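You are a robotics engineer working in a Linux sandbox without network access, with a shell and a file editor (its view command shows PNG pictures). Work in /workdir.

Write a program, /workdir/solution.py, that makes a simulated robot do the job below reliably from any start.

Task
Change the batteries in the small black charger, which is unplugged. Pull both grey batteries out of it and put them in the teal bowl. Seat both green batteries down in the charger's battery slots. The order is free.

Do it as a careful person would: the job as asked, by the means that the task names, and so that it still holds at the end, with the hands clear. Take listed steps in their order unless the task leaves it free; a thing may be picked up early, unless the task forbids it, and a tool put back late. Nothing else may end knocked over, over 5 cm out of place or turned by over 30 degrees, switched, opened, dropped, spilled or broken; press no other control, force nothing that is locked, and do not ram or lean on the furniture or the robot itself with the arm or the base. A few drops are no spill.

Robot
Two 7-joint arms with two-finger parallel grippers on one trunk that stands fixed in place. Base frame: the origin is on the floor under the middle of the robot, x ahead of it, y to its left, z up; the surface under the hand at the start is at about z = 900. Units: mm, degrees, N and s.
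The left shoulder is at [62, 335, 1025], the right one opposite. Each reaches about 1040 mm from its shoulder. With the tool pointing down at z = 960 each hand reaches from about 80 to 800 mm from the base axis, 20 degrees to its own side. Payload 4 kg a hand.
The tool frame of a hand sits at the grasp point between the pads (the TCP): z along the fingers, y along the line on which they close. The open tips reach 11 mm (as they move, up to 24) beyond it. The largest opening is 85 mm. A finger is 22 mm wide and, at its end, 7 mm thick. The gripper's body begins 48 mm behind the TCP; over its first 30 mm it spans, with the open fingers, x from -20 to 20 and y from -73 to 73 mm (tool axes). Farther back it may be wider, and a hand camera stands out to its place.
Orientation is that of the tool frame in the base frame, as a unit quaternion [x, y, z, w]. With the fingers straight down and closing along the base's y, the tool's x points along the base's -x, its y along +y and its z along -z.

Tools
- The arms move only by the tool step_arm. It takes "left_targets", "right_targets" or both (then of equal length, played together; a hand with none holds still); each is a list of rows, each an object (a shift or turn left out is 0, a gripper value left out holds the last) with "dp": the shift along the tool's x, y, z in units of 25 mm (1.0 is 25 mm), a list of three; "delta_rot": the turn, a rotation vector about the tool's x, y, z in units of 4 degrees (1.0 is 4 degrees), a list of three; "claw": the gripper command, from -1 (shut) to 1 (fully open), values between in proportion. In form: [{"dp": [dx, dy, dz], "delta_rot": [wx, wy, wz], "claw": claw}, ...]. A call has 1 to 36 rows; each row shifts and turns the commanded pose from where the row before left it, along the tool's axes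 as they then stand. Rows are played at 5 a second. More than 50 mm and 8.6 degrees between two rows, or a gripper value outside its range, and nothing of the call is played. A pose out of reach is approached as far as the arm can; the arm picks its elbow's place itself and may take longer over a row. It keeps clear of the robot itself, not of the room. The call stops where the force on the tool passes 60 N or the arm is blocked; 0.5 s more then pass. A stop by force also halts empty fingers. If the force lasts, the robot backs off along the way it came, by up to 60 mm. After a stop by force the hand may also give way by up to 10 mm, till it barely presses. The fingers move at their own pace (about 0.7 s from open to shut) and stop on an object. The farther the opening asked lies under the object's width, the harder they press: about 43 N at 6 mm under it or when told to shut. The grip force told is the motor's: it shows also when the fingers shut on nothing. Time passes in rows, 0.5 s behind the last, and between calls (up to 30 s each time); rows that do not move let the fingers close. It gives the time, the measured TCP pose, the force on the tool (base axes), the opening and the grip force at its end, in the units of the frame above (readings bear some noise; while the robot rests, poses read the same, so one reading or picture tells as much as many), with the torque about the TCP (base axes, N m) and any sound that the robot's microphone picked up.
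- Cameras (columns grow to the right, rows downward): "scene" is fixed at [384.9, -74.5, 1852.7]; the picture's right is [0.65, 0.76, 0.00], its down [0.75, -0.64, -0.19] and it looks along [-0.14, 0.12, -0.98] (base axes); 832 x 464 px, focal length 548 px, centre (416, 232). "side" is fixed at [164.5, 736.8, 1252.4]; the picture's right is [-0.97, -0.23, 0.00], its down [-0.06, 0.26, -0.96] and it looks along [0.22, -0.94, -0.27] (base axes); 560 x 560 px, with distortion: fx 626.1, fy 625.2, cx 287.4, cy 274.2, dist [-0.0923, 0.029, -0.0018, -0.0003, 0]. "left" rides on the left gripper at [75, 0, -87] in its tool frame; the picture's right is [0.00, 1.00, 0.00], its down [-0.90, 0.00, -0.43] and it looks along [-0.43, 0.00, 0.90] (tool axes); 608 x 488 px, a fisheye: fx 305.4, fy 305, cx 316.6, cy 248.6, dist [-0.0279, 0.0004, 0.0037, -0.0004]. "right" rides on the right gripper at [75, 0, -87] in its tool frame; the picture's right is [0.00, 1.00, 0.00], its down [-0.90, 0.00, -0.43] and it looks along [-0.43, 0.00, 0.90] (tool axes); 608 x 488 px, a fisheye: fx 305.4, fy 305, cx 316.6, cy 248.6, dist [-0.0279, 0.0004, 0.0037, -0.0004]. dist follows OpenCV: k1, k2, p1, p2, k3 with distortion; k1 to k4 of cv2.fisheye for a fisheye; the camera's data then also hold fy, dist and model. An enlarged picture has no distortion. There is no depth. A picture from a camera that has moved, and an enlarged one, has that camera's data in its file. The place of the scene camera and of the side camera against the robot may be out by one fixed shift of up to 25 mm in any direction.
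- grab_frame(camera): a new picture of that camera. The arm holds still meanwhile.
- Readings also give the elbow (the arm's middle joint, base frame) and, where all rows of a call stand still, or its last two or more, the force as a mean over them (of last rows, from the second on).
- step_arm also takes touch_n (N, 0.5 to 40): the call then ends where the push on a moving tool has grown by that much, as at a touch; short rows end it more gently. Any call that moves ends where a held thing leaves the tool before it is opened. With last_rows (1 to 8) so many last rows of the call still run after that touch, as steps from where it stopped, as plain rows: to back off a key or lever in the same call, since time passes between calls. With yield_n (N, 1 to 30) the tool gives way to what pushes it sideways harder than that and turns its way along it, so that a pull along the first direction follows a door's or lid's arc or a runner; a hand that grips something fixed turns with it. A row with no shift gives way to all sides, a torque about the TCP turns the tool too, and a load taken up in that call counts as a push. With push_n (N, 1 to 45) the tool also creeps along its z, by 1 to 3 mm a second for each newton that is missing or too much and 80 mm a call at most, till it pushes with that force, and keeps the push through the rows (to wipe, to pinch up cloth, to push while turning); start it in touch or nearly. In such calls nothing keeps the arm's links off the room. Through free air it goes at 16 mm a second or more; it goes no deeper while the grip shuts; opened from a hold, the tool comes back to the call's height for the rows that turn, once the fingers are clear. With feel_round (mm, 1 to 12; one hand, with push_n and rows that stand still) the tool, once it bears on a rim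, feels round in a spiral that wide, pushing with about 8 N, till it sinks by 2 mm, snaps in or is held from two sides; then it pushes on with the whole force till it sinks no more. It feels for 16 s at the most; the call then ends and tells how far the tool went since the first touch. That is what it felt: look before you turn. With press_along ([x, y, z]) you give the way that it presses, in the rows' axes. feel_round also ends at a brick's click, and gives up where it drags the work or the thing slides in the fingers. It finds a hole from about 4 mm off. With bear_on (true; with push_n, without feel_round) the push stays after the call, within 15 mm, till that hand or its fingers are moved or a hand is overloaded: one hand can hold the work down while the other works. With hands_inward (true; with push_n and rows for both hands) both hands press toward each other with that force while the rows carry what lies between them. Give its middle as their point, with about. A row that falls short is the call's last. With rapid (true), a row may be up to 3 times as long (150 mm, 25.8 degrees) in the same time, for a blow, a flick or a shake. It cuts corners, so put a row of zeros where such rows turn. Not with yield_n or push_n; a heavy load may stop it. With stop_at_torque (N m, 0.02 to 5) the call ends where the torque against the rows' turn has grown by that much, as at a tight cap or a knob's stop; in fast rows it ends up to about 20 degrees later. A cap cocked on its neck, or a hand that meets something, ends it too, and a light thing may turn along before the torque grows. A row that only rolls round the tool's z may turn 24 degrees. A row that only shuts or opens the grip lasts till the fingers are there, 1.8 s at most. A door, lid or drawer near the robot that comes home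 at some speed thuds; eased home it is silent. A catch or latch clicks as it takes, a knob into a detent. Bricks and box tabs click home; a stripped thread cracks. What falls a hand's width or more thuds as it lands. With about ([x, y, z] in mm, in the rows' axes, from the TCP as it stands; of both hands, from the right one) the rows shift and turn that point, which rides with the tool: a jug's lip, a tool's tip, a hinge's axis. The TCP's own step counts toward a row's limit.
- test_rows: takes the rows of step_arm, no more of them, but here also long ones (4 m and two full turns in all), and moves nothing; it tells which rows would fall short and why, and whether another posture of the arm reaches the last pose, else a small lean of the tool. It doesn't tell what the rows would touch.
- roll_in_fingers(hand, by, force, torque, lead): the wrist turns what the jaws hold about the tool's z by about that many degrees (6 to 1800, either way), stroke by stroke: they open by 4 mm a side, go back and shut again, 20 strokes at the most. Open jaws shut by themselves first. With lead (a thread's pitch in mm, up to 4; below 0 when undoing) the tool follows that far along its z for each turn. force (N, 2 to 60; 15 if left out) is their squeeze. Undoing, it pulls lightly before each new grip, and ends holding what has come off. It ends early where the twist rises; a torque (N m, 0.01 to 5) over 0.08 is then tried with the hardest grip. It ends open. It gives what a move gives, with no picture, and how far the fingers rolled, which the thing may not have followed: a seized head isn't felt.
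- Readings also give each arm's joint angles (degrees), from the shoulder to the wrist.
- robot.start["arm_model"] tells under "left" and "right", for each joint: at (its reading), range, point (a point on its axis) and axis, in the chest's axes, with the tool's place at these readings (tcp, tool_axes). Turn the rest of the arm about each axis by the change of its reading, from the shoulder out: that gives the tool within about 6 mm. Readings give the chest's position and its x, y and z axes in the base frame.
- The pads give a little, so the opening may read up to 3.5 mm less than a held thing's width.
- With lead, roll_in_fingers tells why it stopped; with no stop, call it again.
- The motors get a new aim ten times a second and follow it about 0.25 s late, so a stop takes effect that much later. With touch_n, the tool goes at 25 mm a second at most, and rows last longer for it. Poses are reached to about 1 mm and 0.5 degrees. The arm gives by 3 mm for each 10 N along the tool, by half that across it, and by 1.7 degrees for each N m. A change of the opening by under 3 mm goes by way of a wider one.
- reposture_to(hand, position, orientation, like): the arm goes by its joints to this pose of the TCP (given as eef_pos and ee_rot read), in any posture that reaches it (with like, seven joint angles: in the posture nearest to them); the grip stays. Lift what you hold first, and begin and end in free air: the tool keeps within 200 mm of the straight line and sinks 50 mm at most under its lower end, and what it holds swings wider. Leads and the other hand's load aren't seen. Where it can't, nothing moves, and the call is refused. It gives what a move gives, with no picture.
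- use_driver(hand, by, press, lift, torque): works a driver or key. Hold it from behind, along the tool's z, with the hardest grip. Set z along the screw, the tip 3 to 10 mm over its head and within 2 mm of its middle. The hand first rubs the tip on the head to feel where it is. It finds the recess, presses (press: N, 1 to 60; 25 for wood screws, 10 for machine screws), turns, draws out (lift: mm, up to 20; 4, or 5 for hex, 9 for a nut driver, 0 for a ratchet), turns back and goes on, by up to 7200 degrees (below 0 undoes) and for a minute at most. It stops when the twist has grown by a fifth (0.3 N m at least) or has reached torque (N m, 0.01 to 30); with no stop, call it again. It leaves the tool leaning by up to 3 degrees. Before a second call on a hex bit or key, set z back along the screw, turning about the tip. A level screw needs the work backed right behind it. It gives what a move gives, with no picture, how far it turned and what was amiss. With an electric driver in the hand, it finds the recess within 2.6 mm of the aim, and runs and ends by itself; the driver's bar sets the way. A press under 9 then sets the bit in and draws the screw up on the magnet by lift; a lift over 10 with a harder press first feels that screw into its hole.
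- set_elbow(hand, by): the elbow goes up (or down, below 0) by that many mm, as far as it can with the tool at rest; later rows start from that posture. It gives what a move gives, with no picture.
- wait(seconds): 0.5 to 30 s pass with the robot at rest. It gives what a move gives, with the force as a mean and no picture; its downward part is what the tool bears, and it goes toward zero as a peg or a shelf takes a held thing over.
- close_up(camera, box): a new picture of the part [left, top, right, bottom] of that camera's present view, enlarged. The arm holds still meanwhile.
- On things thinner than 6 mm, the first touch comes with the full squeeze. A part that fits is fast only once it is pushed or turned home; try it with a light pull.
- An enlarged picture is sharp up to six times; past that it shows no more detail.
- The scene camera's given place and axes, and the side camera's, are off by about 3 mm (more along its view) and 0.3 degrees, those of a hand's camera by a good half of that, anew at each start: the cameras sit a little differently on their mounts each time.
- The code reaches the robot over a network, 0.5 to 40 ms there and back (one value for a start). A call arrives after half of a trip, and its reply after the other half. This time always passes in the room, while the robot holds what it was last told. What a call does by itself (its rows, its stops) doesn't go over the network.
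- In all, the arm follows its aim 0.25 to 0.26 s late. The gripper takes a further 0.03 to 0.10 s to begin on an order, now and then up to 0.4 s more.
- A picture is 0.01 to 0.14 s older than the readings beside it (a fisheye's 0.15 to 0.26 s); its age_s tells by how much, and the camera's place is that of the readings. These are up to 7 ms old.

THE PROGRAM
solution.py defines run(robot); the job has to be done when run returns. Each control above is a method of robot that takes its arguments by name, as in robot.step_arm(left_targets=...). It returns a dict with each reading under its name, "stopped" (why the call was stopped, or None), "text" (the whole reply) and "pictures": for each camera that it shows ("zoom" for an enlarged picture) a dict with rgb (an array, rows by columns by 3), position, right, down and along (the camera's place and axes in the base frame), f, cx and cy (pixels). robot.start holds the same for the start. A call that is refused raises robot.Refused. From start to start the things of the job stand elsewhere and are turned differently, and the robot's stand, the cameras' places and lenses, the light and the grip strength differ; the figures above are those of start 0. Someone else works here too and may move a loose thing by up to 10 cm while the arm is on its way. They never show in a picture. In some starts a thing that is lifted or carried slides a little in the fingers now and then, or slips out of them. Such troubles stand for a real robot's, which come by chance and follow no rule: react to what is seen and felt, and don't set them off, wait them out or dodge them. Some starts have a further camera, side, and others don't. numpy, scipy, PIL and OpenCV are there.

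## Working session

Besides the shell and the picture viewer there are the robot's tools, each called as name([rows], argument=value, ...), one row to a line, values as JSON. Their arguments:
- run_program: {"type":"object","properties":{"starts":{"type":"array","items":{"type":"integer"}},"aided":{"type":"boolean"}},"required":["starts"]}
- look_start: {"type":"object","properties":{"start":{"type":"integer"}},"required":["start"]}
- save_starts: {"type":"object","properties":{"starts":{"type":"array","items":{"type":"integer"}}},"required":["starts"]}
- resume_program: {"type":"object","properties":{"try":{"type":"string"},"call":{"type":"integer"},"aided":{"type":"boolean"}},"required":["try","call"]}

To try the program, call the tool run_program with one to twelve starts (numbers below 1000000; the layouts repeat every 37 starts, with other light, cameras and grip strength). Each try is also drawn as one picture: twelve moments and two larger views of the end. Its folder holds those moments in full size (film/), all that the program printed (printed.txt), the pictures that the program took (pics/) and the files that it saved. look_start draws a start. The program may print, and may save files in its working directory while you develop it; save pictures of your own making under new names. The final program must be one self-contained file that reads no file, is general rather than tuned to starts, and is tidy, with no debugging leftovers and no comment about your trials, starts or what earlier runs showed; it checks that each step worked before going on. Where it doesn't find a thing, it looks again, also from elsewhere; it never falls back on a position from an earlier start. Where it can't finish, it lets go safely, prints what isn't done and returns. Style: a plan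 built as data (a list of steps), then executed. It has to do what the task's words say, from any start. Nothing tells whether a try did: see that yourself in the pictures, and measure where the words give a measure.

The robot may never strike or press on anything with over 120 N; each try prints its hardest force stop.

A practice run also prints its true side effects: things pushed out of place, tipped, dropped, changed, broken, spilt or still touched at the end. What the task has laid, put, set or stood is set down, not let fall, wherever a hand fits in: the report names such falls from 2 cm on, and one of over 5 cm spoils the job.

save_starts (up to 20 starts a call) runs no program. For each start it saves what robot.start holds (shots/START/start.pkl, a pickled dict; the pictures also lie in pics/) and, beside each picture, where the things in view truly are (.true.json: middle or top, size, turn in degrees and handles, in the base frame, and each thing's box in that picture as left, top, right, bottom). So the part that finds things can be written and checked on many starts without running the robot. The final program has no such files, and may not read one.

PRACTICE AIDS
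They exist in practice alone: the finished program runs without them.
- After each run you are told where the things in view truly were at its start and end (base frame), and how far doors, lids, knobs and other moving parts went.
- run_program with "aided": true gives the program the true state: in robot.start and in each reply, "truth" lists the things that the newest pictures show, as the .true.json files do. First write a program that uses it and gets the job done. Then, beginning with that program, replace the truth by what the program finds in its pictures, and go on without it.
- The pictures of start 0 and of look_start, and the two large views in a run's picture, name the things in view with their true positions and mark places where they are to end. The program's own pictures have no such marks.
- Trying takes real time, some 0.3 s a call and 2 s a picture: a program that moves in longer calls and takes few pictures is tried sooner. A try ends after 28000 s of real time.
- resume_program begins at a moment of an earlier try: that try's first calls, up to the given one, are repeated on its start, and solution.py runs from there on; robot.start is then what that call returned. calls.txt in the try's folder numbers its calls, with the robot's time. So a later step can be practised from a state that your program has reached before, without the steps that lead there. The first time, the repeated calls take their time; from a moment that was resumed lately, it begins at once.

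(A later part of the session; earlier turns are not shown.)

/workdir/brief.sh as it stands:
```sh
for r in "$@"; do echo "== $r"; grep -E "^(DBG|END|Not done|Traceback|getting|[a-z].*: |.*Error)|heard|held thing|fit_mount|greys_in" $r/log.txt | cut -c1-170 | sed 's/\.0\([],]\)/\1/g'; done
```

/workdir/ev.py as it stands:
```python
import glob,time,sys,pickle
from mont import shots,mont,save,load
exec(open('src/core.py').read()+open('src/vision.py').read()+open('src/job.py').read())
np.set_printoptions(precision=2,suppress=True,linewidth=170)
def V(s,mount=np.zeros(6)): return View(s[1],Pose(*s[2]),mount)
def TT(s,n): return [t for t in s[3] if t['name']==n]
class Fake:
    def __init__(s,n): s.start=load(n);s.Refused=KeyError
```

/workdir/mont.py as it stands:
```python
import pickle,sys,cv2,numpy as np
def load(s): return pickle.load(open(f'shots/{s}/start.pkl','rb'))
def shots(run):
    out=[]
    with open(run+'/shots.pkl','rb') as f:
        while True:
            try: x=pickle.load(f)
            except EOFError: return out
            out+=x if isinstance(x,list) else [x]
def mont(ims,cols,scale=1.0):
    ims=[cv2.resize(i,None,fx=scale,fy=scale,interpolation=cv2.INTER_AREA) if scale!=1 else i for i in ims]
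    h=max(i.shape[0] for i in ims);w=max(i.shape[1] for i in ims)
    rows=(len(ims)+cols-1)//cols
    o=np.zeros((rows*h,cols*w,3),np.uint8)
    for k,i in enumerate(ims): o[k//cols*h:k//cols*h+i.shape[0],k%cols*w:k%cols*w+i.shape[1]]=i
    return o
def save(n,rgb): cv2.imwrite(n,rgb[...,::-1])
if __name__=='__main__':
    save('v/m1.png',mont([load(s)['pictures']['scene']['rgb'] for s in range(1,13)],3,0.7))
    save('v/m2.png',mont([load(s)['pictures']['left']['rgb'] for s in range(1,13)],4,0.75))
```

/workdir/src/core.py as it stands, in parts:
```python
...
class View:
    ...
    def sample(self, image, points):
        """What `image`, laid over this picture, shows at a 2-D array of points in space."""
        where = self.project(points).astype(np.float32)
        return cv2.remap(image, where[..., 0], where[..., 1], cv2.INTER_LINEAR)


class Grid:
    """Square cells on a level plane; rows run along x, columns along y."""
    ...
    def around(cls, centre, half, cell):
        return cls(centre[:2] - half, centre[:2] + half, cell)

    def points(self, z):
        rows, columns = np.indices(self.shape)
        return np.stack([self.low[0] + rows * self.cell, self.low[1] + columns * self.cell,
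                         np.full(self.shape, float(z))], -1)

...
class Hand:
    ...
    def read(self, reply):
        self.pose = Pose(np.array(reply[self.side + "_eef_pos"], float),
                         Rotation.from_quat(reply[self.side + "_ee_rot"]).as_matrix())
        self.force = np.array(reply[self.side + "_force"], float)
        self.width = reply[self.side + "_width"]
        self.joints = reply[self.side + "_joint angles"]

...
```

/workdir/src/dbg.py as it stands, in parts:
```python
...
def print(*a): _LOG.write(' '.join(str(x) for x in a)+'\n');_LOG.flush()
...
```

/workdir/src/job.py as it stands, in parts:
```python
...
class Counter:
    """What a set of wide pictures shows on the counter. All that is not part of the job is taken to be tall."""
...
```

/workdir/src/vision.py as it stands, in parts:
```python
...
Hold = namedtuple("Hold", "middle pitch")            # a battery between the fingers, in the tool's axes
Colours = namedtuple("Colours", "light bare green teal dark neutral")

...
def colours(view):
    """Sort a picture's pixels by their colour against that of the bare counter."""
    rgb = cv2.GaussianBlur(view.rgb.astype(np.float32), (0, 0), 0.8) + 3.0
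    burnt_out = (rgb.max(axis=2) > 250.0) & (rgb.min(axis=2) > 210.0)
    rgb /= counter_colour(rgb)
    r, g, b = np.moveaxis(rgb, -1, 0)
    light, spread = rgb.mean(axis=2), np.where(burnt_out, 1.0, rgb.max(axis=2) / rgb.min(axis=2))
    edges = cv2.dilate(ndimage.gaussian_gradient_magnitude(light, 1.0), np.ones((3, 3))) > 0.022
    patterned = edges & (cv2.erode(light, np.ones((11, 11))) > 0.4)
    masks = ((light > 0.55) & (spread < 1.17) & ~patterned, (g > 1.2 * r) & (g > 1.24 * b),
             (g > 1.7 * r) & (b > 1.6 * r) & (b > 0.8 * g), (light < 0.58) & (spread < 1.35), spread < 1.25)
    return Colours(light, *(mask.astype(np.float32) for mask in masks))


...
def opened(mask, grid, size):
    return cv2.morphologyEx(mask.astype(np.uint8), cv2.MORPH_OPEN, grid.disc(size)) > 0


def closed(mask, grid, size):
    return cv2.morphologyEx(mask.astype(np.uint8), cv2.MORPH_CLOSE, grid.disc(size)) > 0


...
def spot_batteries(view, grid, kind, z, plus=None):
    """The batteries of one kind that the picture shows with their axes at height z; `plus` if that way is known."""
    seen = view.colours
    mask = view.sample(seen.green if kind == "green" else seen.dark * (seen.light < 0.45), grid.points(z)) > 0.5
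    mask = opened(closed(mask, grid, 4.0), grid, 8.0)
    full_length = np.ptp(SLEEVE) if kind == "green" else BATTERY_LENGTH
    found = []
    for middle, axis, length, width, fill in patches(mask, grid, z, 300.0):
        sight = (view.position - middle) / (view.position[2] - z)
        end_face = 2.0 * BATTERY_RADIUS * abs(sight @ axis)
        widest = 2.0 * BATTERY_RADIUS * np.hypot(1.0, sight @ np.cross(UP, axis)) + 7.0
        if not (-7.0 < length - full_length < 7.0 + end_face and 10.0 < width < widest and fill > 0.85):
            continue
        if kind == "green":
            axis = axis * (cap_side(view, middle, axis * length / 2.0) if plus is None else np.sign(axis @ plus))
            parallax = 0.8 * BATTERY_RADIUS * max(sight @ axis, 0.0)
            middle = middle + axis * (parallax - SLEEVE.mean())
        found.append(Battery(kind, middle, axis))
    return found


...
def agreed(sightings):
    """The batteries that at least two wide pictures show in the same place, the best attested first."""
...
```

run_program(starts=[118,90,93,94,96,97,99,100], aided=false)

```text
start 118: the program ran to its end; ended at 256 s after 152 calls; force stops 0; side effects: none; picture: runs/025_start118/film.png
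truly, at the start (base frame, mm): spent battery middle [537.0, 18.0, 932.0], turned 90.0 degrees; teal baby bowl middle [347.0, -69.0, 921.0], turned 128.0 degrees; spent battery middle [536.0, 42.0, 932.0], turned 90.0 degrees; rechargeable battery middle [324.0, 322.0, 907.0], turned 90.0 degrees; battery charger bay top [537.0, 30.0, 921.0], turned -90.0 degrees; rechargeable battery middle [558.0, 136.0, 907.0], turned 90.0 degrees; empty drink can middle [350.0, -270.0, 957.0], turned 90.0 degrees; battery charger middle [530.0, 30.0, 916.0], turned -90.0 degrees; battery charger right contact spring middle [565.0, 17.0, 928.0], slid to 0.9 (shut 0.0, open 4.0); battery charger left contact spring middle [565.0, 43.0, 928.0], slid to 0.9 (shut 0.0, open 4.0); iron heat dial middle [590.0, 285.0, 979.0], turned to 0.0 degrees (shut 0.0, open 270.0); battery charger cord middle [624.0, 14.0, 922.0]; iron middle [590.0, 300.0, 976.0], turned -90.0 degrees; can crusher lever middle [538.0, -450.0, 1153.0], turned to 50.0 degrees (shut -8.0, open 50.0); battery charger plug middle [710.0, 30.0, 921.0], turned -90.0 degrees
truly, at the end (base frame, mm): spent battery middle [345.0, -88.0, 911.0], turned 89.0 degrees; teal baby bowl middle [347.0, -69.0, 921.0], turned 128.0 degrees; spent battery middle [346.0, -56.0, 911.0], turned 90.0 degrees; rechargeable battery middle [535.0, 14.0, 931.0], turned -89.0 degrees; battery charger bay top [535.0, 27.0, 921.0], turned -89.0 degrees; rechargeable battery middle [534.0, 38.0, 931.0], turned -89.0 degrees; empty drink can middle [350.0, -270.0, 957.0], turned 90.0 degrees; can crusher lever middle [538.0, -450.0, 1153.0], turned to 50.0 degrees (shut -8.0, open 50.0); face flannel middle [553.0, 499.0, 901.0]; iron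 heat dial middle [590.0, 285.0, 979.0], turned to 0.0 degrees (shut 0.0, open 270.0); iron middle [590.0, 300.0, 976.0], turned -90.0 degrees; dog unit drawer middle [441.0, -321.0, 756.0], slid to 0.0 (shut 0.0, open 400.0)
truly, parts that move: battery charger right contact spring slides from 0 (shut) to 4 (open) mm: 0.9 at the start, -0 to 1.4 on the way, 1.4 at the end; battery charger left contact spring slides from 0 (shut) to 4 (open) mm: 0.9 at the start, -0 to 1.4 on the way, 1.4 at the end; iron heat dial turns from 0 (shut) to 270 (open) degrees: 0 at the start, 0 to 0 on the way, 0 at the end; can crusher lever turns from -8 (shut) to 50 (open) degrees: 50 at the start, 50 to 50 on the way, 50 at the end; dog unit drawer slides from 0 (shut) to 400 (open) mm: 0 at the start, 0 to 0 on the way, 0 at the end; nappy unit top drawer slides from 0 (shut) to 400 (open) mm: 0 at the start, 0 to 0 on the way, 0 at the end; nappy unit second drawer slides from 0 (shut) to 400 (open) mm: 0 at the start, 0 to 0 on the way, 0 at the end

start 90: the program ran to its end; ended at 251 s after 143 calls; force stops 0; side effects: none; picture: runs/025_start90/film.png
truly, at the start (base frame, mm): spent battery middle [587.0, 18.0, 932.0], turned 90.0 degrees; teal baby bowl middle [460.0, -99.0, 921.0], turned 58.0 degrees; spent battery middle [586.0, 42.0, 932.0], turned 90.0 degrees; rechargeable battery middle [427.0, 333.0, 907.0], turned 90.0 degrees; battery charger bay top [587.0, 30.0, 921.0], turned -90.0 degrees; rechargeable battery middle [304.0, 14.0, 907.0], turned 90.0 degrees; empty drink can middle [400.0, -270.0, 957.0], turned 90.0 degrees; battery charger middle [580.0, 30.0, 916.0], turned -90.0 degrees; battery charger right contact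 spring middle [615.0, 17.0, 928.0], slid to 0.9 (shut 0.0, open 4.0); battery charger left contact spring middle [615.0, 43.0, 928.0], slid to 0.9 (shut 0.0, open 4.0); battery charger cord middle [674.0, 15.0, 922.0]; iron heat dial middle [640.0, 285.0, 979.0], turned to 0.0 degrees (shut 0.0, open 270.0); iron middle [640.0, 300.0, 976.0], turned -90.0 degrees; can crusher lever middle [588.0, -450.0, 1153.0], turned to 50.0 degrees (shut -8.0, open 50.0)
truly, at the end (base frame, mm): spent battery middle [458.0, -117.0, 911.0], turned 86.0 degrees; teal baby bowl middle [460.0, -99.0, 921.0], turned 58.0 degrees; spent battery middle [458.0, -87.0, 911.0], turned 90.0 degrees; rechargeable battery middle [584.0, 39.0, 931.0], turned -89.0 degrees; battery charger bay top [585.0, 27.0, 921.0], turned -89.0 degrees; rechargeable battery middle [585.0, 13.0, 931.0], turned -89.0 degrees; empty drink can middle [400.0, -270.0, 957.0], turned 90.0 degrees; can crusher lever middle [588.0, -450.0, 1153.0], turned to 50.0 degrees (shut -8.0, open 50.0); face flannel middle [603.0, 499.0, 901.0]; iron heat dial middle [640.0, 285.0, 979.0], turned to 0.0 degrees (shut 0.0, open 270.0); iron middle [640.0, 300.0, 976.0], turned -90.0 degrees
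truly, parts that move: battery charger right contact spring slides from 0 (shut) to 4 (open) mm: 0.9 at the start, -0 to 1.4 on the way, 1.4 at the end; battery charger left contact spring slides from 0 (shut) to 4 (open) mm: 0.9 at the start, -0 to 1.5 on the way, 1.4 at the end; iron heat dial turns from 0 (shut) to 270 (open) degrees: 0 at the start, 0 to 0 on the way, 0 at the end; can crusher lever turns from -8 (shut) to 50 (open) degrees: 50 at the start, 50 to 50 on the way, 50 at the end; nappy unit top drawer slides from 0 (shut) to 400 (open) mm: 0 at the start, 0 to 0 on the way, 0 at the end; dog unit drawer slides from 0 (shut) to 400 (open) mm: 0 at the start, 0 to 0 on the way, 0 at the end

start 93: the program ran to its end; ended at 250 s after 138 calls; force stops 0; side effects: none; picture: runs/025_start93/film.png
truly, at the start (base frame, mm): spent battery middle [587.0, 18.0, 932.0], turned 90.0 degrees; teal baby bowl middle [566.0, -127.0, 921.0], turned 45.0 degrees; spent battery middle [587.0, 42.0, 932.0], turned 90.0 degrees; rechargeable battery middle [332.0, 271.0, 907.0], turned 90.0 degrees; battery charger bay top [587.0, 30.0, 921.0], turned -90.0 degrees; rechargeable battery middle [477.0, 182.0, 907.0], turned 90.0 degrees; empty drink can middle [400.0, -270.0, 957.0], turned 90.0 degrees; battery charger right contact spring middle [615.0, 17.0, 928.0], slid to 0.9 (shut 0.0, open 4.0); battery charger middle [580.0, 30.0, 916.0], turned -90.0 degrees; battery charger left contact spring middle [615.0, 43.0, 928.0], slid to 0.9 (shut 0.0, open 4.0); battery charger cord middle [674.0, 14.0, 922.0]; can crusher lever middle [588.0, -450.0, 1153.0], turned to 50.0 degrees (shut -8.0, open 50.0); battery charger plug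 middle [760.0, 30.0, 921.0], turned -90.0 degrees; iron heat dial middle [640.0, 285.0, 979.0], turned to 0.0 degrees (shut 0.0, open 270.0); dog unit drawer middle [491.0, -321.0, 756.0], slid to 0.0 (shut 0.0, open 400.0)
truly, at the end (base frame, mm): spent battery middle [565.0, -136.0, 911.0], turned 90.0 degrees; teal baby bowl middle [566.0, -127.0, 921.0], turned 45.0 degrees; spent battery middle [566.0, -113.0, 911.0], turned 90.0 degrees; rechargeable battery middle [584.0, 19.0, 931.0], turned -90.0 degrees; battery charger bay top [584.0, 31.0, 921.0], turned -90.0 degrees; rechargeable battery middle [584.0, 44.0, 931.0], turned -90.0 degrees; empty drink can middle [400.0, -270.0, 957.0], turned 90.0 degrees; can crusher lever middle [588.0, -450.0, 1153.0], turned to 50.0 degrees (shut -8.0, open 50.0); face flannel middle [604.0, 499.0, 901.0]; iron heat dial middle [640.0, 285.0, 979.0], turned to 0.0 degrees (shut 0.0, open 270.0)
truly, parts that move: battery charger right contact spring slides from 0 (shut) to 4 (open) mm: 0.9 at the start, -0 to 1.4 on the way, 1.4 at the end; battery charger left contact spring slides from 0 (shut) to 4 (open) mm: 0.9 at the start, -0 to 1.4 on the way, 1.4 at the end; can crusher lever turns from -8 (shut) to 50 (open) degrees: 50 at the start, 50 to 50 on the way, 50 at the end; iron heat dial turns from 0 (shut) to 270 (open) degrees: 0 at the start, 0 to 0 on the way, 0 at the end; dog unit drawer slides from 0 (shut) to 400 (open) mm: 0 at the start, 0 to 0 on the way, 0 at the end; nappy unit top drawer slides from 0 (shut) to 400 (open) mm: 0 at the start, 0 to 0 on the way, 0 at the end; nappy unit second drawer slides from 0 (shut) to 400 (open) mm: 0 at the start, 0 to 0 on the way, 0 at the end

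start 94: the program ran to its end; ended at 258 s after 152 calls; force stops 0; side effects: none; picture: runs/025_start94/film.png
truly, at the start (base frame, mm): spent battery middle [637.0, 18.0, 932.0], turned 90.0 degrees; teal baby bowl middle [405.0, 75.0, 921.0], turned -3.0 degrees; spent battery middle [637.0, 42.0, 932.0], turned 90.0 degrees; rechargeable battery middle [368.0, 177.0, 907.0], turned 90.0 degrees; battery charger bay top [637.0, 30.0, 921.0], turned -90.0 degrees; rechargeable battery middle [540.0, 223.0, 907.0], turned 90.0 degrees; empty drink can middle [450.0, -270.0, 957.0], turned 90.0 degrees; battery charger middle [630.0, 30.0, 916.0], turned -90.0 degrees; battery charger right contact spring middle [665.0, 17.0, 928.0], slid to 0.9 (shut 0.0, open 4.0); battery charger left contact spring middle [665.0, 43.0, 928.0], slid to 0.9 (shut 0.0, open 4.0)
truly, at the end (base frame, mm): spent battery middle [404.0, 62.0, 911.0], turned 90.0 degrees; teal baby bowl middle [405.0, 75.0, 921.0], turned -3.0 degrees; spent battery middle [403.0, 88.0, 911.0], turned 90.0 degrees; rechargeable battery middle [634.0, 20.0, 931.0], turned -90.0 degrees; battery charger bay top [634.0, 32.0, 921.0], turned -90.0 degrees; rechargeable battery middle [634.0, 45.0, 931.0], turned -90.0 degrees; empty drink can middle [450.0, -270.0, 957.0], turned 90.0 degrees; can crusher lever middle [638.0, -450.0, 1153.0], turned to 50.0 degrees (shut -8.0, open 50.0)
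truly, parts that move: battery charger right contact spring slides from 0 (shut) to 4 (open) mm: 0.9 at the start, -0 to 1.4 on the way, 1.4 at the end; battery charger left contact spring slides from 0 (shut) to 4 (open) mm: 0.9 at the start, -0 to 1.4 on the way, 1.4 at the end; can crusher lever turns from -8 (shut) to 50 (open) degrees: 50 at the start, 50 to 50 on the way, 50 at the end; iron heat dial turns from 0 (shut) to 270 (open) degrees: 0 at the start, 0 to 0 on the way, 0 at the end; nappy unit top drawer slides from 0 (shut) to 400 (open) mm: 0 at the start, 0 to 0 on the way, 0 at the end; dog unit drawer slides from 0 (shut) to 400 (open) mm: 0 at the start, 0 to 0 on the way, 0 at the end; nappy unit second drawer slides from 0 (shut) to 400 (open) mm: 0 at the start, 0 to 0 on the way, 0 at the end

start 96: the program ran to its end; ended at 231 s after 138 calls; force stops 0; side effects: none; picture: runs/025_start96/film.png
truly, at the start (base frame, mm): spent battery middle [587.0, -32.0, 932.0], turned 90.0 degrees; teal baby bowl middle [430.0, -77.0, 921.0], turned 139.0 degrees; spent battery middle [587.0, -8.0, 932.0], turned 90.0 degrees; rechargeable battery middle [336.0, 274.0, 907.0], turned 90.0 degrees; battery charger bay top [587.0, -20.0, 921.0], turned -90.0 degrees; rechargeable battery middle [309.0, -140.0, 907.0], turned 90.0 degrees; empty drink can middle [400.0, -320.0, 957.0], turned 90.0 degrees; battery charger middle [580.0, -20.0, 916.0], turned -90.0 degrees; battery charger right contact spring middle [615.0, -33.0, 928.0], slid to 0.9 (shut 0.0, open 4.0); battery charger left contact spring middle [615.0, -7.0, 928.0], slid to 0.9 (shut 0.0, open 4.0); iron heat dial middle [640.0, 235.0, 979.0], turned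 to 0.0 degrees (shut 0.0, open 270.0); battery charger cord middle [674.0, -36.0, 922.0]; iron middle [640.0, 250.0, 976.0], turned -90.0 degrees; can crusher lever middle [588.0, -500.0, 1153.0], turned to 50.0 degrees (shut -8.0, open 50.0)
truly, at the end (base frame, mm): spent battery middle [428.0, -97.0, 911.0], turned 89.0 degrees; teal baby bowl middle [430.0, -79.0, 921.0], turned 139.0 degrees; spent battery middle [429.0, -65.0, 911.0], turned 90.0 degrees; rechargeable battery middle [583.0, -11.0, 931.0], turned -90.0 degrees; battery charger bay top [583.0, -22.0, 921.0], turned -89.0 degrees; rechargeable battery middle [583.0, -34.0, 931.0], turned -90.0 degrees; empty drink can middle [400.0, -320.0, 957.0], turned 90.0 degrees; can crusher lever middle [588.0, -500.0, 1153.0], turned to 50.0 degrees (shut -8.0, open 50.0); hand brush middle [360.0, 810.0, 939.0], turned -90.0 degrees; face flannel middle [604.0, 449.0, 901.0]; iron heat dial middle [640.0, 235.0, 979.0], turned to 0.0 degrees (shut 0.0, open 270.0)
truly, parts that move: battery charger right contact spring slides from 0 (shut) to 4 (open) mm: 0.9 at the start, -0 to 1.4 on the way, 1.4 at the end; battery charger left contact spring slides from 0 (shut) to 4 (open) mm: 0.9 at the start, -0 to 1.4 on the way, 1.4 at the end; iron heat dial turns from 0 (shut) to 270 (open) degrees: 0 at the start, 0 to 0 on the way, 0 at the end; can crusher lever turns from -8 (shut) to 50 (open) degrees: 50 at the start, 50 to 50 on the way, 50 at the end; nappy unit top drawer slides from 0 (shut) to 400 (open) mm: 0 at the start, 0 to 0 on the way, 0 at the end; dog unit drawer slides from 0 (shut) to 400 (open) mm: 0 at the start, 0 to 0 on the way, 0 at the end; nappy unit second drawer slides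 from 0 (shut) to 400 (open) mm: 0 at the start, 0 to 0 on the way, 0 at the end

start 97: the program ran to its end; ended at 236 s after 134 calls; force stops 0; side effects: none; picture: runs/025_start97/film.png
truly, at the start (base frame, mm): spent battery middle [587.0, 18.0, 932.0], turned 90.0 degrees; teal baby bowl middle [620.0, -285.0, 921.0], turned -142.0 degrees; spent battery middle [587.0, 42.0, 932.0], turned 90.0 degrees; rechargeable battery middle [442.0, 348.0, 907.0], turned 90.0 degrees; battery charger bay top [587.0, 30.0, 921.0], turned -90.0 degrees; rechargeable battery middle [387.0, 34.0, 907.0], turned 90.0 degrees; empty drink can middle [400.0, -270.0, 957.0], turned 90.0 degrees; iron heat dial middle [640.0, 285.0, 979.0], turned to 0.0 degrees (shut 0.0, open 270.0); battery charger middle [580.0, 30.0, 916.0], turned -90.0 degrees; battery charger right contact spring middle [615.0, 17.0, 928.0], slid to 0.9 (shut 0.0, open 4.0); battery charger left contact spring middle [615.0, 43.0, 928.0], slid to 0.9 (shut 0.0, open 4.0); can crusher lever middle [588.0, -450.0, 1153.0], turned to 50.0 degrees (shut -8.0, open 50.0); iron middle [640.0, 300.0, 976.0], turned -90.0 degrees; battery charger cord middle [674.0, 14.0, 922.0]
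truly, at the end (base frame, mm): spent battery middle [614.0, -301.0, 911.0], turned 75.0 degrees; teal baby bowl middle [620.0, -285.0, 921.0], turned -142.0 degrees; spent battery middle [622.0, -274.0, 911.0], turned 75.0 degrees; rechargeable battery middle [584.0, 17.0, 931.0], turned -90.0 degrees; battery charger bay top [584.0, 28.0, 921.0], turned -90.0 degrees; rechargeable battery middle [584.0, 40.0, 931.0], turned -90.0 degrees; empty drink can middle [400.0, -270.0, 957.0], turned 90.0 degrees; can crusher lever middle [588.0, -450.0, 1153.0], turned to 50.0 degrees (shut -8.0, open 50.0); face flannel middle [604.0, 499.0, 901.0]; iron heat dial middle [640.0, 285.0, 979.0], turned to 0.0 degrees (shut 0.0, open 270.0)
truly, parts that move: iron heat dial turns from 0 (shut) to 270 (open) degrees: 0 at the start, 0 to 0 on the way, 0 at the end; battery charger right contact spring slides from 0 (shut) to 4 (open) mm: 0.9 at the start, -0 to 1.4 on the way, 1.4 at the end; battery charger left contact spring slides from 0 (shut) to 4 (open) mm: 0.9 at the start, -0 to 1.5 on the way, 1.4 at the end; can crusher lever turns from -8 (shut) to 50 (open) degrees: 50 at the start, 50 to 50 on the way, 50 at the end; nappy unit top drawer slides from 0 (shut) to 400 (open) mm: 0 at the start, 0 to 0 on the way, 0 at the end; dog unit drawer slides from 0 (shut) to 400 (open) mm: 0 at the start, 0 to 0 on the way, 0 at the end; nappy unit second drawer slides from 0 (shut) to 400 (open) mm: 0 at the start, 0 to 0 on the way, 0 at the end

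start 99: the program ran to its end; ended at 233 s after 139 calls; force stops 0; side effects: none; picture: runs/025_start99/film.png
truly, at the start (base frame, mm): spent battery middle [587.0, 18.0, 932.0], turned 90.0 degrees; teal baby bowl middle [553.0, -191.0, 921.0], turned -139.0 degrees; spent battery middle [587.0, 42.0, 932.0], turned 90.0 degrees; rechargeable battery middle [447.0, 315.0, 907.0], turned 90.0 degrees; battery charger bay top [587.0, 30.0, 921.0], turned -90.0 degrees; rechargeable battery middle [361.0, 26.0, 907.0], turned 90.0 degrees; empty drink can middle [400.0, -270.0, 957.0], turned 90.0 degrees; iron heat dial middle [640.0, 285.0, 979.0], turned to 0.0 degrees (shut 0.0, open 270.0); battery charger right contact spring middle [615.0, 17.0, 928.0], slid to 0.9 (shut 0.0, open 4.0); battery charger middle [580.0, 30.0, 916.0], turned -90.0 degrees; battery charger left contact spring middle [615.0, 43.0, 928.0], slid to 0.9 (shut 0.0, open 4.0); iron middle [640.0, 300.0, 976.0], turned -90.0 degrees; battery charger cord middle [674.0, 14.0, 922.0]; can crusher lever middle [588.0, -450.0, 1153.0], turned to 50.0 degrees (shut -8.0, open 50.0); battery charger plug middle [760.0, 30.0, 921.0], turned -90.0 degrees; face flannel middle [604.0, 499.0, 901.0]
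truly, at the end (base frame, mm): spent battery middle [548.0, -211.0, 911.0], turned 77.0 degrees; teal baby bowl middle [553.0, -192.0, 921.0], turned -139.0 degrees; spent battery middle [549.0, -181.0, 911.0], turned 91.0 degrees; rechargeable battery middle [584.0, 38.0, 931.0], turned -89.0 degrees; battery charger bay top [584.0, 27.0, 921.0], turned -90.0 degrees; rechargeable battery middle [584.0, 13.0, 931.0], turned -90.0 degrees; empty drink can middle [400.0, -270.0, 957.0], turned 90.0 degrees; can crusher lever middle [588.0, -450.0, 1153.0], turned to 50.0 degrees (shut -8.0, open 50.0); face flannel middle [604.0, 499.0, 901.0]; iron heat dial middle [640.0, 285.0, 979.0], turned to 0.0 degrees (shut 0.0, open 270.0)
truly, parts that move: iron heat dial turns from 0 (shut) to 270 (open) degrees: 0 at the start, 0 to 0 on the way, 0 at the end; battery charger right contact spring slides from 0 (shut) to 4 (open) mm: 0.9 at the start, -0 to 1.4 on the way, 1.4 at the end; battery charger left contact spring slides from 0 (shut) to 4 (open) mm: 0.9 at the start, -0 to 1.4 on the way, 1.4 at the end; can crusher lever turns from -8 (shut) to 50 (open) degrees: 50 at the start, 50 to 50 on the way, 50 at the end; nappy unit top drawer slides from 0 (shut) to 400 (open) mm: 0 at the start, 0 to 0 on the way, 0 at the end; dog unit drawer slides from 0 (shut) to 400 (open) mm: 0 at the start, 0 to 0 on the way, 0 at the end; nappy unit second drawer slides from 0 (shut) to 400 (open) mm: 0 at the start, 0 to 0 on the way, 0 at the end

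start 100: the program ran to its end; ended at 262 s after 148 calls; force stops 0; side effects: none; picture: runs/025_start100/film.png
truly, at the start (base frame, mm): spent battery middle [587.0, 18.0, 932.0], turned 90.0 degrees; teal baby bowl middle [413.0, -125.0, 921.0], turned -13.0 degrees; spent battery middle [586.0, 42.0, 932.0], turned 90.0 degrees; rechargeable battery middle [342.0, 248.0, 907.0], turned 90.0 degrees; battery charger bay top [587.0, 30.0, 921.0], turned -90.0 degrees; rechargeable battery middle [446.0, 85.0, 907.0], turned 90.0 degrees; iron heat dial middle [640.0, 285.0, 979.0], turned to 0.0 degrees (shut 0.0, open 270.0); empty drink can middle [400.0, -270.0, 957.0], turned 90.0 degrees; iron middle [640.0, 300.0, 976.0], turned -90.0 degrees; battery charger middle [580.0, 30.0, 916.0], turned -90.0 degrees; battery charger left contact spring middle [615.0, 43.0, 928.0], slid to 0.9 (shut 0.0, open 4.0); battery charger right contact spring middle [615.0, 17.0, 928.0], slid to 0.9 (shut 0.0, open 4.0); battery charger cord middle [674.0, 15.0, 922.0]; nappy unit top drawer middle [492.0, 254.0, 758.0], slid to 0.0 (shut 0.0, open 400.0); can crusher lever middle [588.0, -450.0, 1153.0], turned to 50.0 degrees (shut -8.0, open 50.0); face flannel middle [603.0, 499.0, 901.0]
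truly, at the end (base frame, mm): spent battery middle [411.0, -145.0, 911.0], turned 84.0 degrees; teal baby bowl middle [413.0, -125.0, 921.0], turned -13.0 degrees; spent battery middle [410.0, -114.0, 911.0], turned 90.0 degrees; rechargeable battery middle [585.0, 17.0, 931.0], turned -90.0 degrees; battery charger bay top [586.0, 29.0, 921.0], turned -90.0 degrees; rechargeable battery middle [585.0, 42.0, 931.0], turned -90.0 degrees; empty drink can middle [400.0, -270.0, 957.0], turned 90.0 degrees; can crusher lever middle [588.0, -450.0, 1153.0], turned to 50.0 degrees (shut -8.0, open 50.0); face flannel middle [603.0, 499.0, 901.0]; iron heat dial middle [640.0, 285.0, 979.0], turned to 0.0 degrees (shut 0.0, open 270.0)
truly, parts that move: iron heat dial turns from 0 (shut) to 270 (open) degrees: 0 at the start, 0 to 0 on the way, 0 at the end; battery charger left contact spring slides from 0 (shut) to 4 (open) mm: 0.9 at the start, -0 to 1.5 on the way, 1.4 at the end; battery charger right contact spring slides from 0 (shut) to 4 (open) mm: 0.9 at the start, -0 to 1.5 on the way, 1.4 at the end; nappy unit top drawer slides from 0 (shut) to 400 (open) mm: 0 at the start, 0 to 0 on the way, 0 at the end; can crusher lever turns from -8 (shut) to 50 (open) degrees: 50 at the start, 50 to 50 on the way, 50 at the end; dog unit drawer slides from 0 (shut) to 400 (open) mm: 0 at the start, 0 to 0 on the way, 0 at the end; nappy unit second drawer slides from 0 (shut) to 400 (open) mm: 0 at the start, 0 to 0 on the way, 0 at the end
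```

```bash
cd /workdir && for r in runs/025_*; do echo $r $(grep -c REPOST $r/log.txt) $(grep -E "^DBG" $r/log.txt | cut -c11-) $(grep -c "> press" $r/log.txt) $(grep greys_in $r/log.txt | cut -c17-); done; sh brief.sh runs/025_* | grep -v -E "fit_mount|greys_in|DBG|END|==" | cut -c1-140 | uniq -c | head; grep -h spot_held runs/025_*/log.txt | awk 'NR%2==0' | cut -c13- | paste -sd' '; cat runs/025_start100/printed.txt | head -5
```

```text
runs/025_start100 0 -0.3 -0.7 -0.7 1.3 -0.9 -0.6 5 2.10 2.06
runs/025_start118 0 -0.4 -0.7 -0.5 -0.8 -0.8 -0.6 4 2.04 2.00
runs/025_start90 0 0.9 -0.7 -0.7 -0.9 -0.6 -0.5 4 2.13 2.18
runs/025_start93 1 0.7 -0.4 -0.4 0.4 -0.7 -0.7 4 2.10 2.07
runs/025_start94 1 1.2 -0.7 -0.7 0.6 -0.5 -0.7 4 2.11 2.08
runs/025_start96 0 0.0 -0.6 -0.8 -0.1 -0.6 -0.8 4 1.95 1.99
runs/025_start97 0 -0.7 -0.6 -0.6 0.3 -0.6 -0.7 4 2.17 2.18
runs/025_start99 0 -1.2 -0.4 -0.8 -0.7 -0.5 -0.8 4 2.07 2.05
([9.88, 0.0, 19.83],0.36) ([9.36, 0.0, 20.13],-0.46) ([8.6, 0.0, 20.58],-0.49) ([8.38, 0.0, 20.53],0.02) ([7.45, 0.0, 21.37],-0.29) ([8.47, 0.0, 20.09],-1.29) ([7.5, 0.0, 21.32],7.43) ([8.98, 0.0, 21.0],-0.46) ([9.35, 0.0, 21.41],-0.20) ([9.77, 0.0, 20.17],-0.70) ([11.48, 0.0, 20.91],-0.62) ([10.47, 0.0, 19.48],0.13) ([6.9, 0.0, 21.34],-0.59) ([8.14, 0.0, 22.7],14.96) ([7.83, 0.0, 19.9],-0.27) ([8.82, 0.0, 21.0],-0.75)
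```

```bash
cd /workdir && cat > t21.py <<'E'
from ev import *
ims=[]
for r in sys.argv[1:]:
    A=[s for s in shots(r) if 'face_charger' in s[0] and s[0].startswith('pull')]
    for s in A[:2]:
        v=V(s,s[4]);t=TT(s,'battery charger')[0];c=np.array(t['centre'],float)+[7,0,15]
        G=Grid.around(c-[7,0,0],56,.5);P=G.points(932);L=v.sample(v.colours.light,P)
        prof=lambda y,x0,x1:np.median(L[(abs(P[...,1]-c[1]-y)<4)&(P[...,0]-c[0]>x0)&(P[...,0]-c[0]<x1)])
        print(r[5:],'slots',round(prof(-12,-20,15),2),round(prof(12,-20,15),2),'deck',round(prof(0,-48,-42),2),'rim',round(prof(32,-20,15),2))
        ims.append(v.sample(v.rgb,P)[::-1,::-1].copy())
save('v/a.png',mont(ims,6,1))
E
python3 t21.py runs/020_start42 runs/021_start5[0458] runs/024_start8[16] runs/020_start4[67]
```

```text
020_start42 slots 0.53 0.52 deck 0.35 rim 0.34
020_start42 slots 0.27 0.52 deck 0.35 rim 0.34
021_start50 slots 0.51 0.51 deck 0.33 rim 0.33
021_start50 slots 0.26 0.51 deck 0.34 rim 0.33
021_start54 slots 0.52 0.51 deck 0.35 rim 0.3
021_start54 slots 0.26 0.51 deck 0.34 rim 0.3
021_start55 slots 0.51 0.51 deck 0.3 rim 0.53
021_start55 slots 0.26 0.51 deck 0.31 rim 0.77
021_start58 slots 0.51 0.51 deck 0.34 rim 0.3
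021_start58 slots 0.26 0.51 deck 0.34 rim 0.29
024_start81 slots 0.51 0.5 deck 0.33 rim 0.75
024_start81 slots 0.26 0.5 deck 0.33 rim 0.78
024_start86 slots 0.48 0.49 deck 0.3 rim 0.34
024_start86 slots 0.26 0.5 deck 0.34 rim 0.3
020_start46 slots 0.51 0.5 deck 0.33 rim 0.32
020_start46 slots 0.5 0.5 deck 0.33 rim 0.33
020_start47 slots 0.53 0.52 deck 0.36 rim 0.31
020_start47 slots 0.27 0.52 deck 0.36 rim 0.31
```

View /workdir/v/a.png

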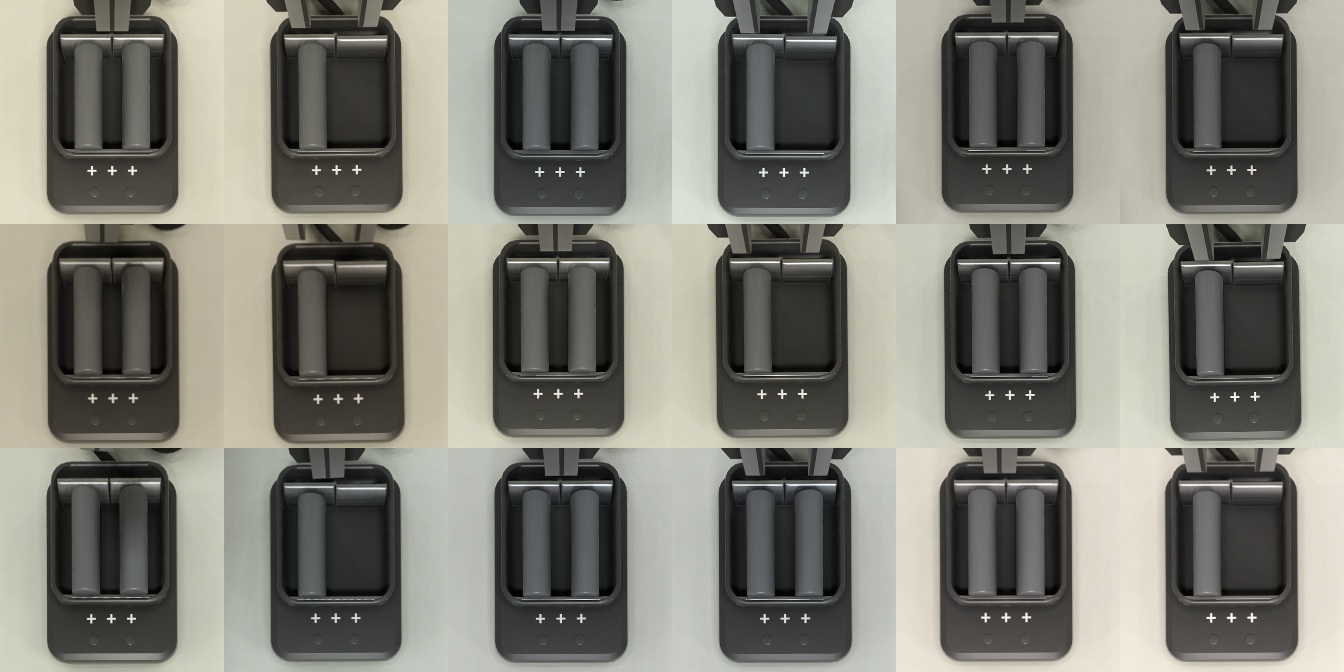

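```bash
cd /workdir && grep -c "see_battery None" runs/025_*/log.txt | paste -sd' ' | sed 's/runs.025_start//g; s/.log.txt//g'; python3 - <<'E'
def rep(a,b,n=1):
    global s
    assert s.count(a)==n,(a,s.count(a));s=s.replace(a,b)
p='src/vision.py';s=open(p).read()
rep('''    seen = view.colours
    mask = view.sample(seen.green if kind == "green" else seen.dark * (seen.light < 0.45), grid.points(z)) > 0.5
    mask = opened(closed(mask, grid, 4.0), grid, 8.0)
''','''    mask = view.sample(getattr(view.colours, kind), grid.points(z)) > 0.5
    mask = opened(closed(mask, grid, 4.0), grid, 8.0) if kind == "green" else opened(mask, grid, 9.0)
''')
rep('"light bare green teal dark neutral"','"light bare green grey teal dark neutral"')
rep('''    masks = ((light > 0.55) & (spread < 1.17) & ~patterned, (g > 1.2 * r) & (g > 1.24 * b),
             (g > 1.7 * r) & (b > 1.6 * r) & (b > 0.8 * g), (light < 0.58) & (spread < 1.35), spread < 1.25)
    return Colours(light, *(mask.astype(np.float32) for mask in masks))
''','''    masks = {"bare": (light > 0.55) & (spread < 1.17) & ~patterned,
             "green": (g > 1.2 * r) & (g > 1.24 * b),
             "grey": (light > 0.36) & (light < 0.62) & (spread < 1.3),
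             "teal": (g > 1.7 * r) & (b > 1.6 * r) & (b > 0.8 * g),
             "dark": (light < 0.58) & (spread < 1.35),
             "neutral": spread < 1.25}
    return Colours(light, **{name: mask.astype(np.float32) for name, mask in masks.items()})
''')
open(p,'w').write(s)
E
cat > t22.py <<'E'
from ev import *
ims=[]
for r in sys.argv[1:]:
    A=shots(r);out=[]
    for s in [s for s in A if 'face_charger' in s[0]][:3]:
        v=V(s,s[4]);t=TT(s,'battery charger')[0];c=np.array(t['centre'],float)+[7,0,15]
        G=Grid.around(c-[7,0,0],70,.5);P=G.points(933)
        out.append([tuple((b.middle-c)[:2].round(1).tolist()) for b in spot_batteries(v,G,'grey',933.)])
        m=v.sample(v.colours.grey,P)>.5;I=v.sample(v.rgb,P).copy();I[m,2]=200;I[opened(m,G,9.),0]=255;ims.append(I[::-1,::-1].copy())
    vs=[V(s) for s in A if 'survey' in s[0]][:8]
    print(r[9:],out,[b.middle[:2].round() for b in agreed([o for v in vs for o in spot_batteries(v,Counter.GRID,'grey',907.)])])
save('v/a.png',mont(ims[:18],6,.8))
E
python3 t22.py runs/020_start42 runs/021_start5[0458] runs/024_start8[16] runs/020_start4[67] runs/019_*
```

```text
100:0 118:0 90:0 93:0 94:0 96:0 97:0 99:0
start42 [[(1.9, 12.0), (2.1, -12.9)], [(1.9, 11.6)], []] []
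start50 [[(1.1, -13.2), (1.0, 12.0)], [(1.1, 11.7)], []] [array([607.,  13.]), array([606.,  44.]), array([ 605., -163.])]
start54 [[(2.2, 12.6), (2.4, -12.2)], [(1.4, 12.2)], []] [array([547.,  17.]), array([717.,  40.])]
start55 [[(-0.4, -13.1), (0.9, 12.3)], [(-0.3, 11.9)], []] [array([657.,  13.]), array([833., 568.])]
start58 [[(2.3, -11.9), (1.7, 12.8)], [(1.3, 13.1)], []] [array([603.,  17.])]
start81 [[(0.8, -13.6), (0.9, 11.3)], [(-0.0, 11.3)], []] [array([566.,  13.]), array([548.,  14.]), array([558., 374.]), array([722.,  36.]), array([546.,  43.])]
start86 [[(3.3, 13.6)], [(0.7, 12.1)], []] [array([817.,  90.])]
start46 [[(1.8, -13.3), (1.8, 11.9)], [(1.7, 11.9), (2.0, -13.3)], [(2.3, 12.1)]] [array([547.,  13.]), array([723.,  37.]), array([547.,  35.]), array([568.,  28.])]
start47 [[(3.0, -12.0), (2.2, 12.9)], [(1.8, 12.4)], []] [array([534.,  30.]), array([604.,  30.])]
start41 [[(2.0, -12.1), (2.0, 12.6)], [(0.9, 12.0)], []] [array([572.,  33.])]
start44 [[(1.0, -13.5), (1.3, 11.4)], [(0.8, 11.6)], []] [array([565.,  35.])]
start66 [[(1.4, -11.3), (1.7, 13.6)], [(1.3, 14.1)], []] [array([606., -38.]), array([609., -17.])]
start77 [[(0.2, -13.4), (0.3, 11.3)], [(0.1, 11.5)], []] [array([621.,  75.]), array([763.,  91.]), array([531.,  78.]), array([603.,  69.])]
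```

View /workdir/v/a.png

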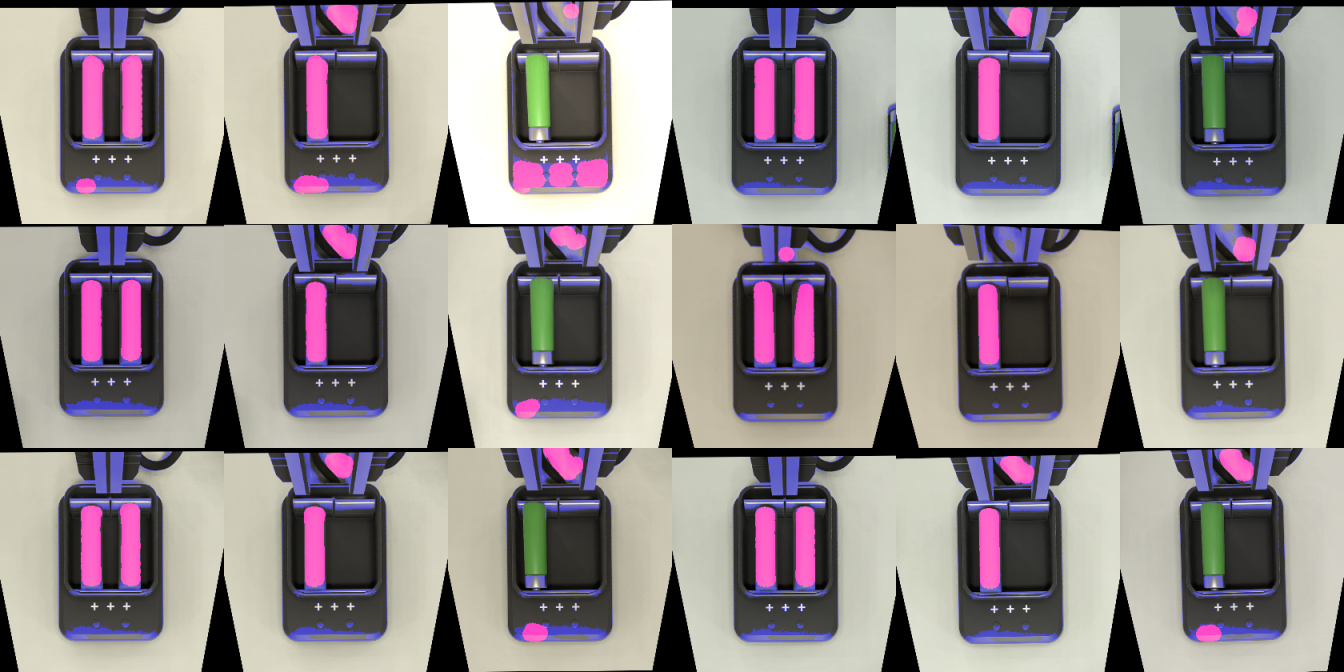

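```bash
cd /workdir; ls; wc -l src/*.py; cat build.sh; cat tb.sh
```

```text
__pycache__
body.py
body_collect.py
brief.sh
build.sh
ev.py
layouts.pkl
lg.sh
lib0.py
mont.py
pick.py
pics
pp.sh
runs
shots
shw.py
solution.py
src
src_bak21
start0
summ.py
t1.py
t10.py
t11.py
t12.py
t13.py
t14.py
t15.py
t16.py
t17.py
t18.py
t19.py
t2.py
t20.py
t21.py
t22.py
t3.py
t4.py
t5.py
t6.py
t7.py
t8.py
t9.py
tb.sh
v
x1.py
  354 src/core.py
   47 src/dbg.py
   36 src/hooks.py
  706 src/job.py
  276 src/vision.py
 1419 total
cd /workdir
if [ "$1" = final ]; then cat src/core.py src/vision.py src/job.py > solution.py; else cat src/core.py src/vision.py src/job.py src/dbg.py src/hooks.py > solution.py; fi
python3 -m py_compile solution.py && python3 -m pyflakes solution.py 2>/dev/null
cd /workdir; cat src/core.py src/vision.py src/job.py src/dbg.py $1 src/hooks.py > solution.py; python3 -m py_compile solution.py
```

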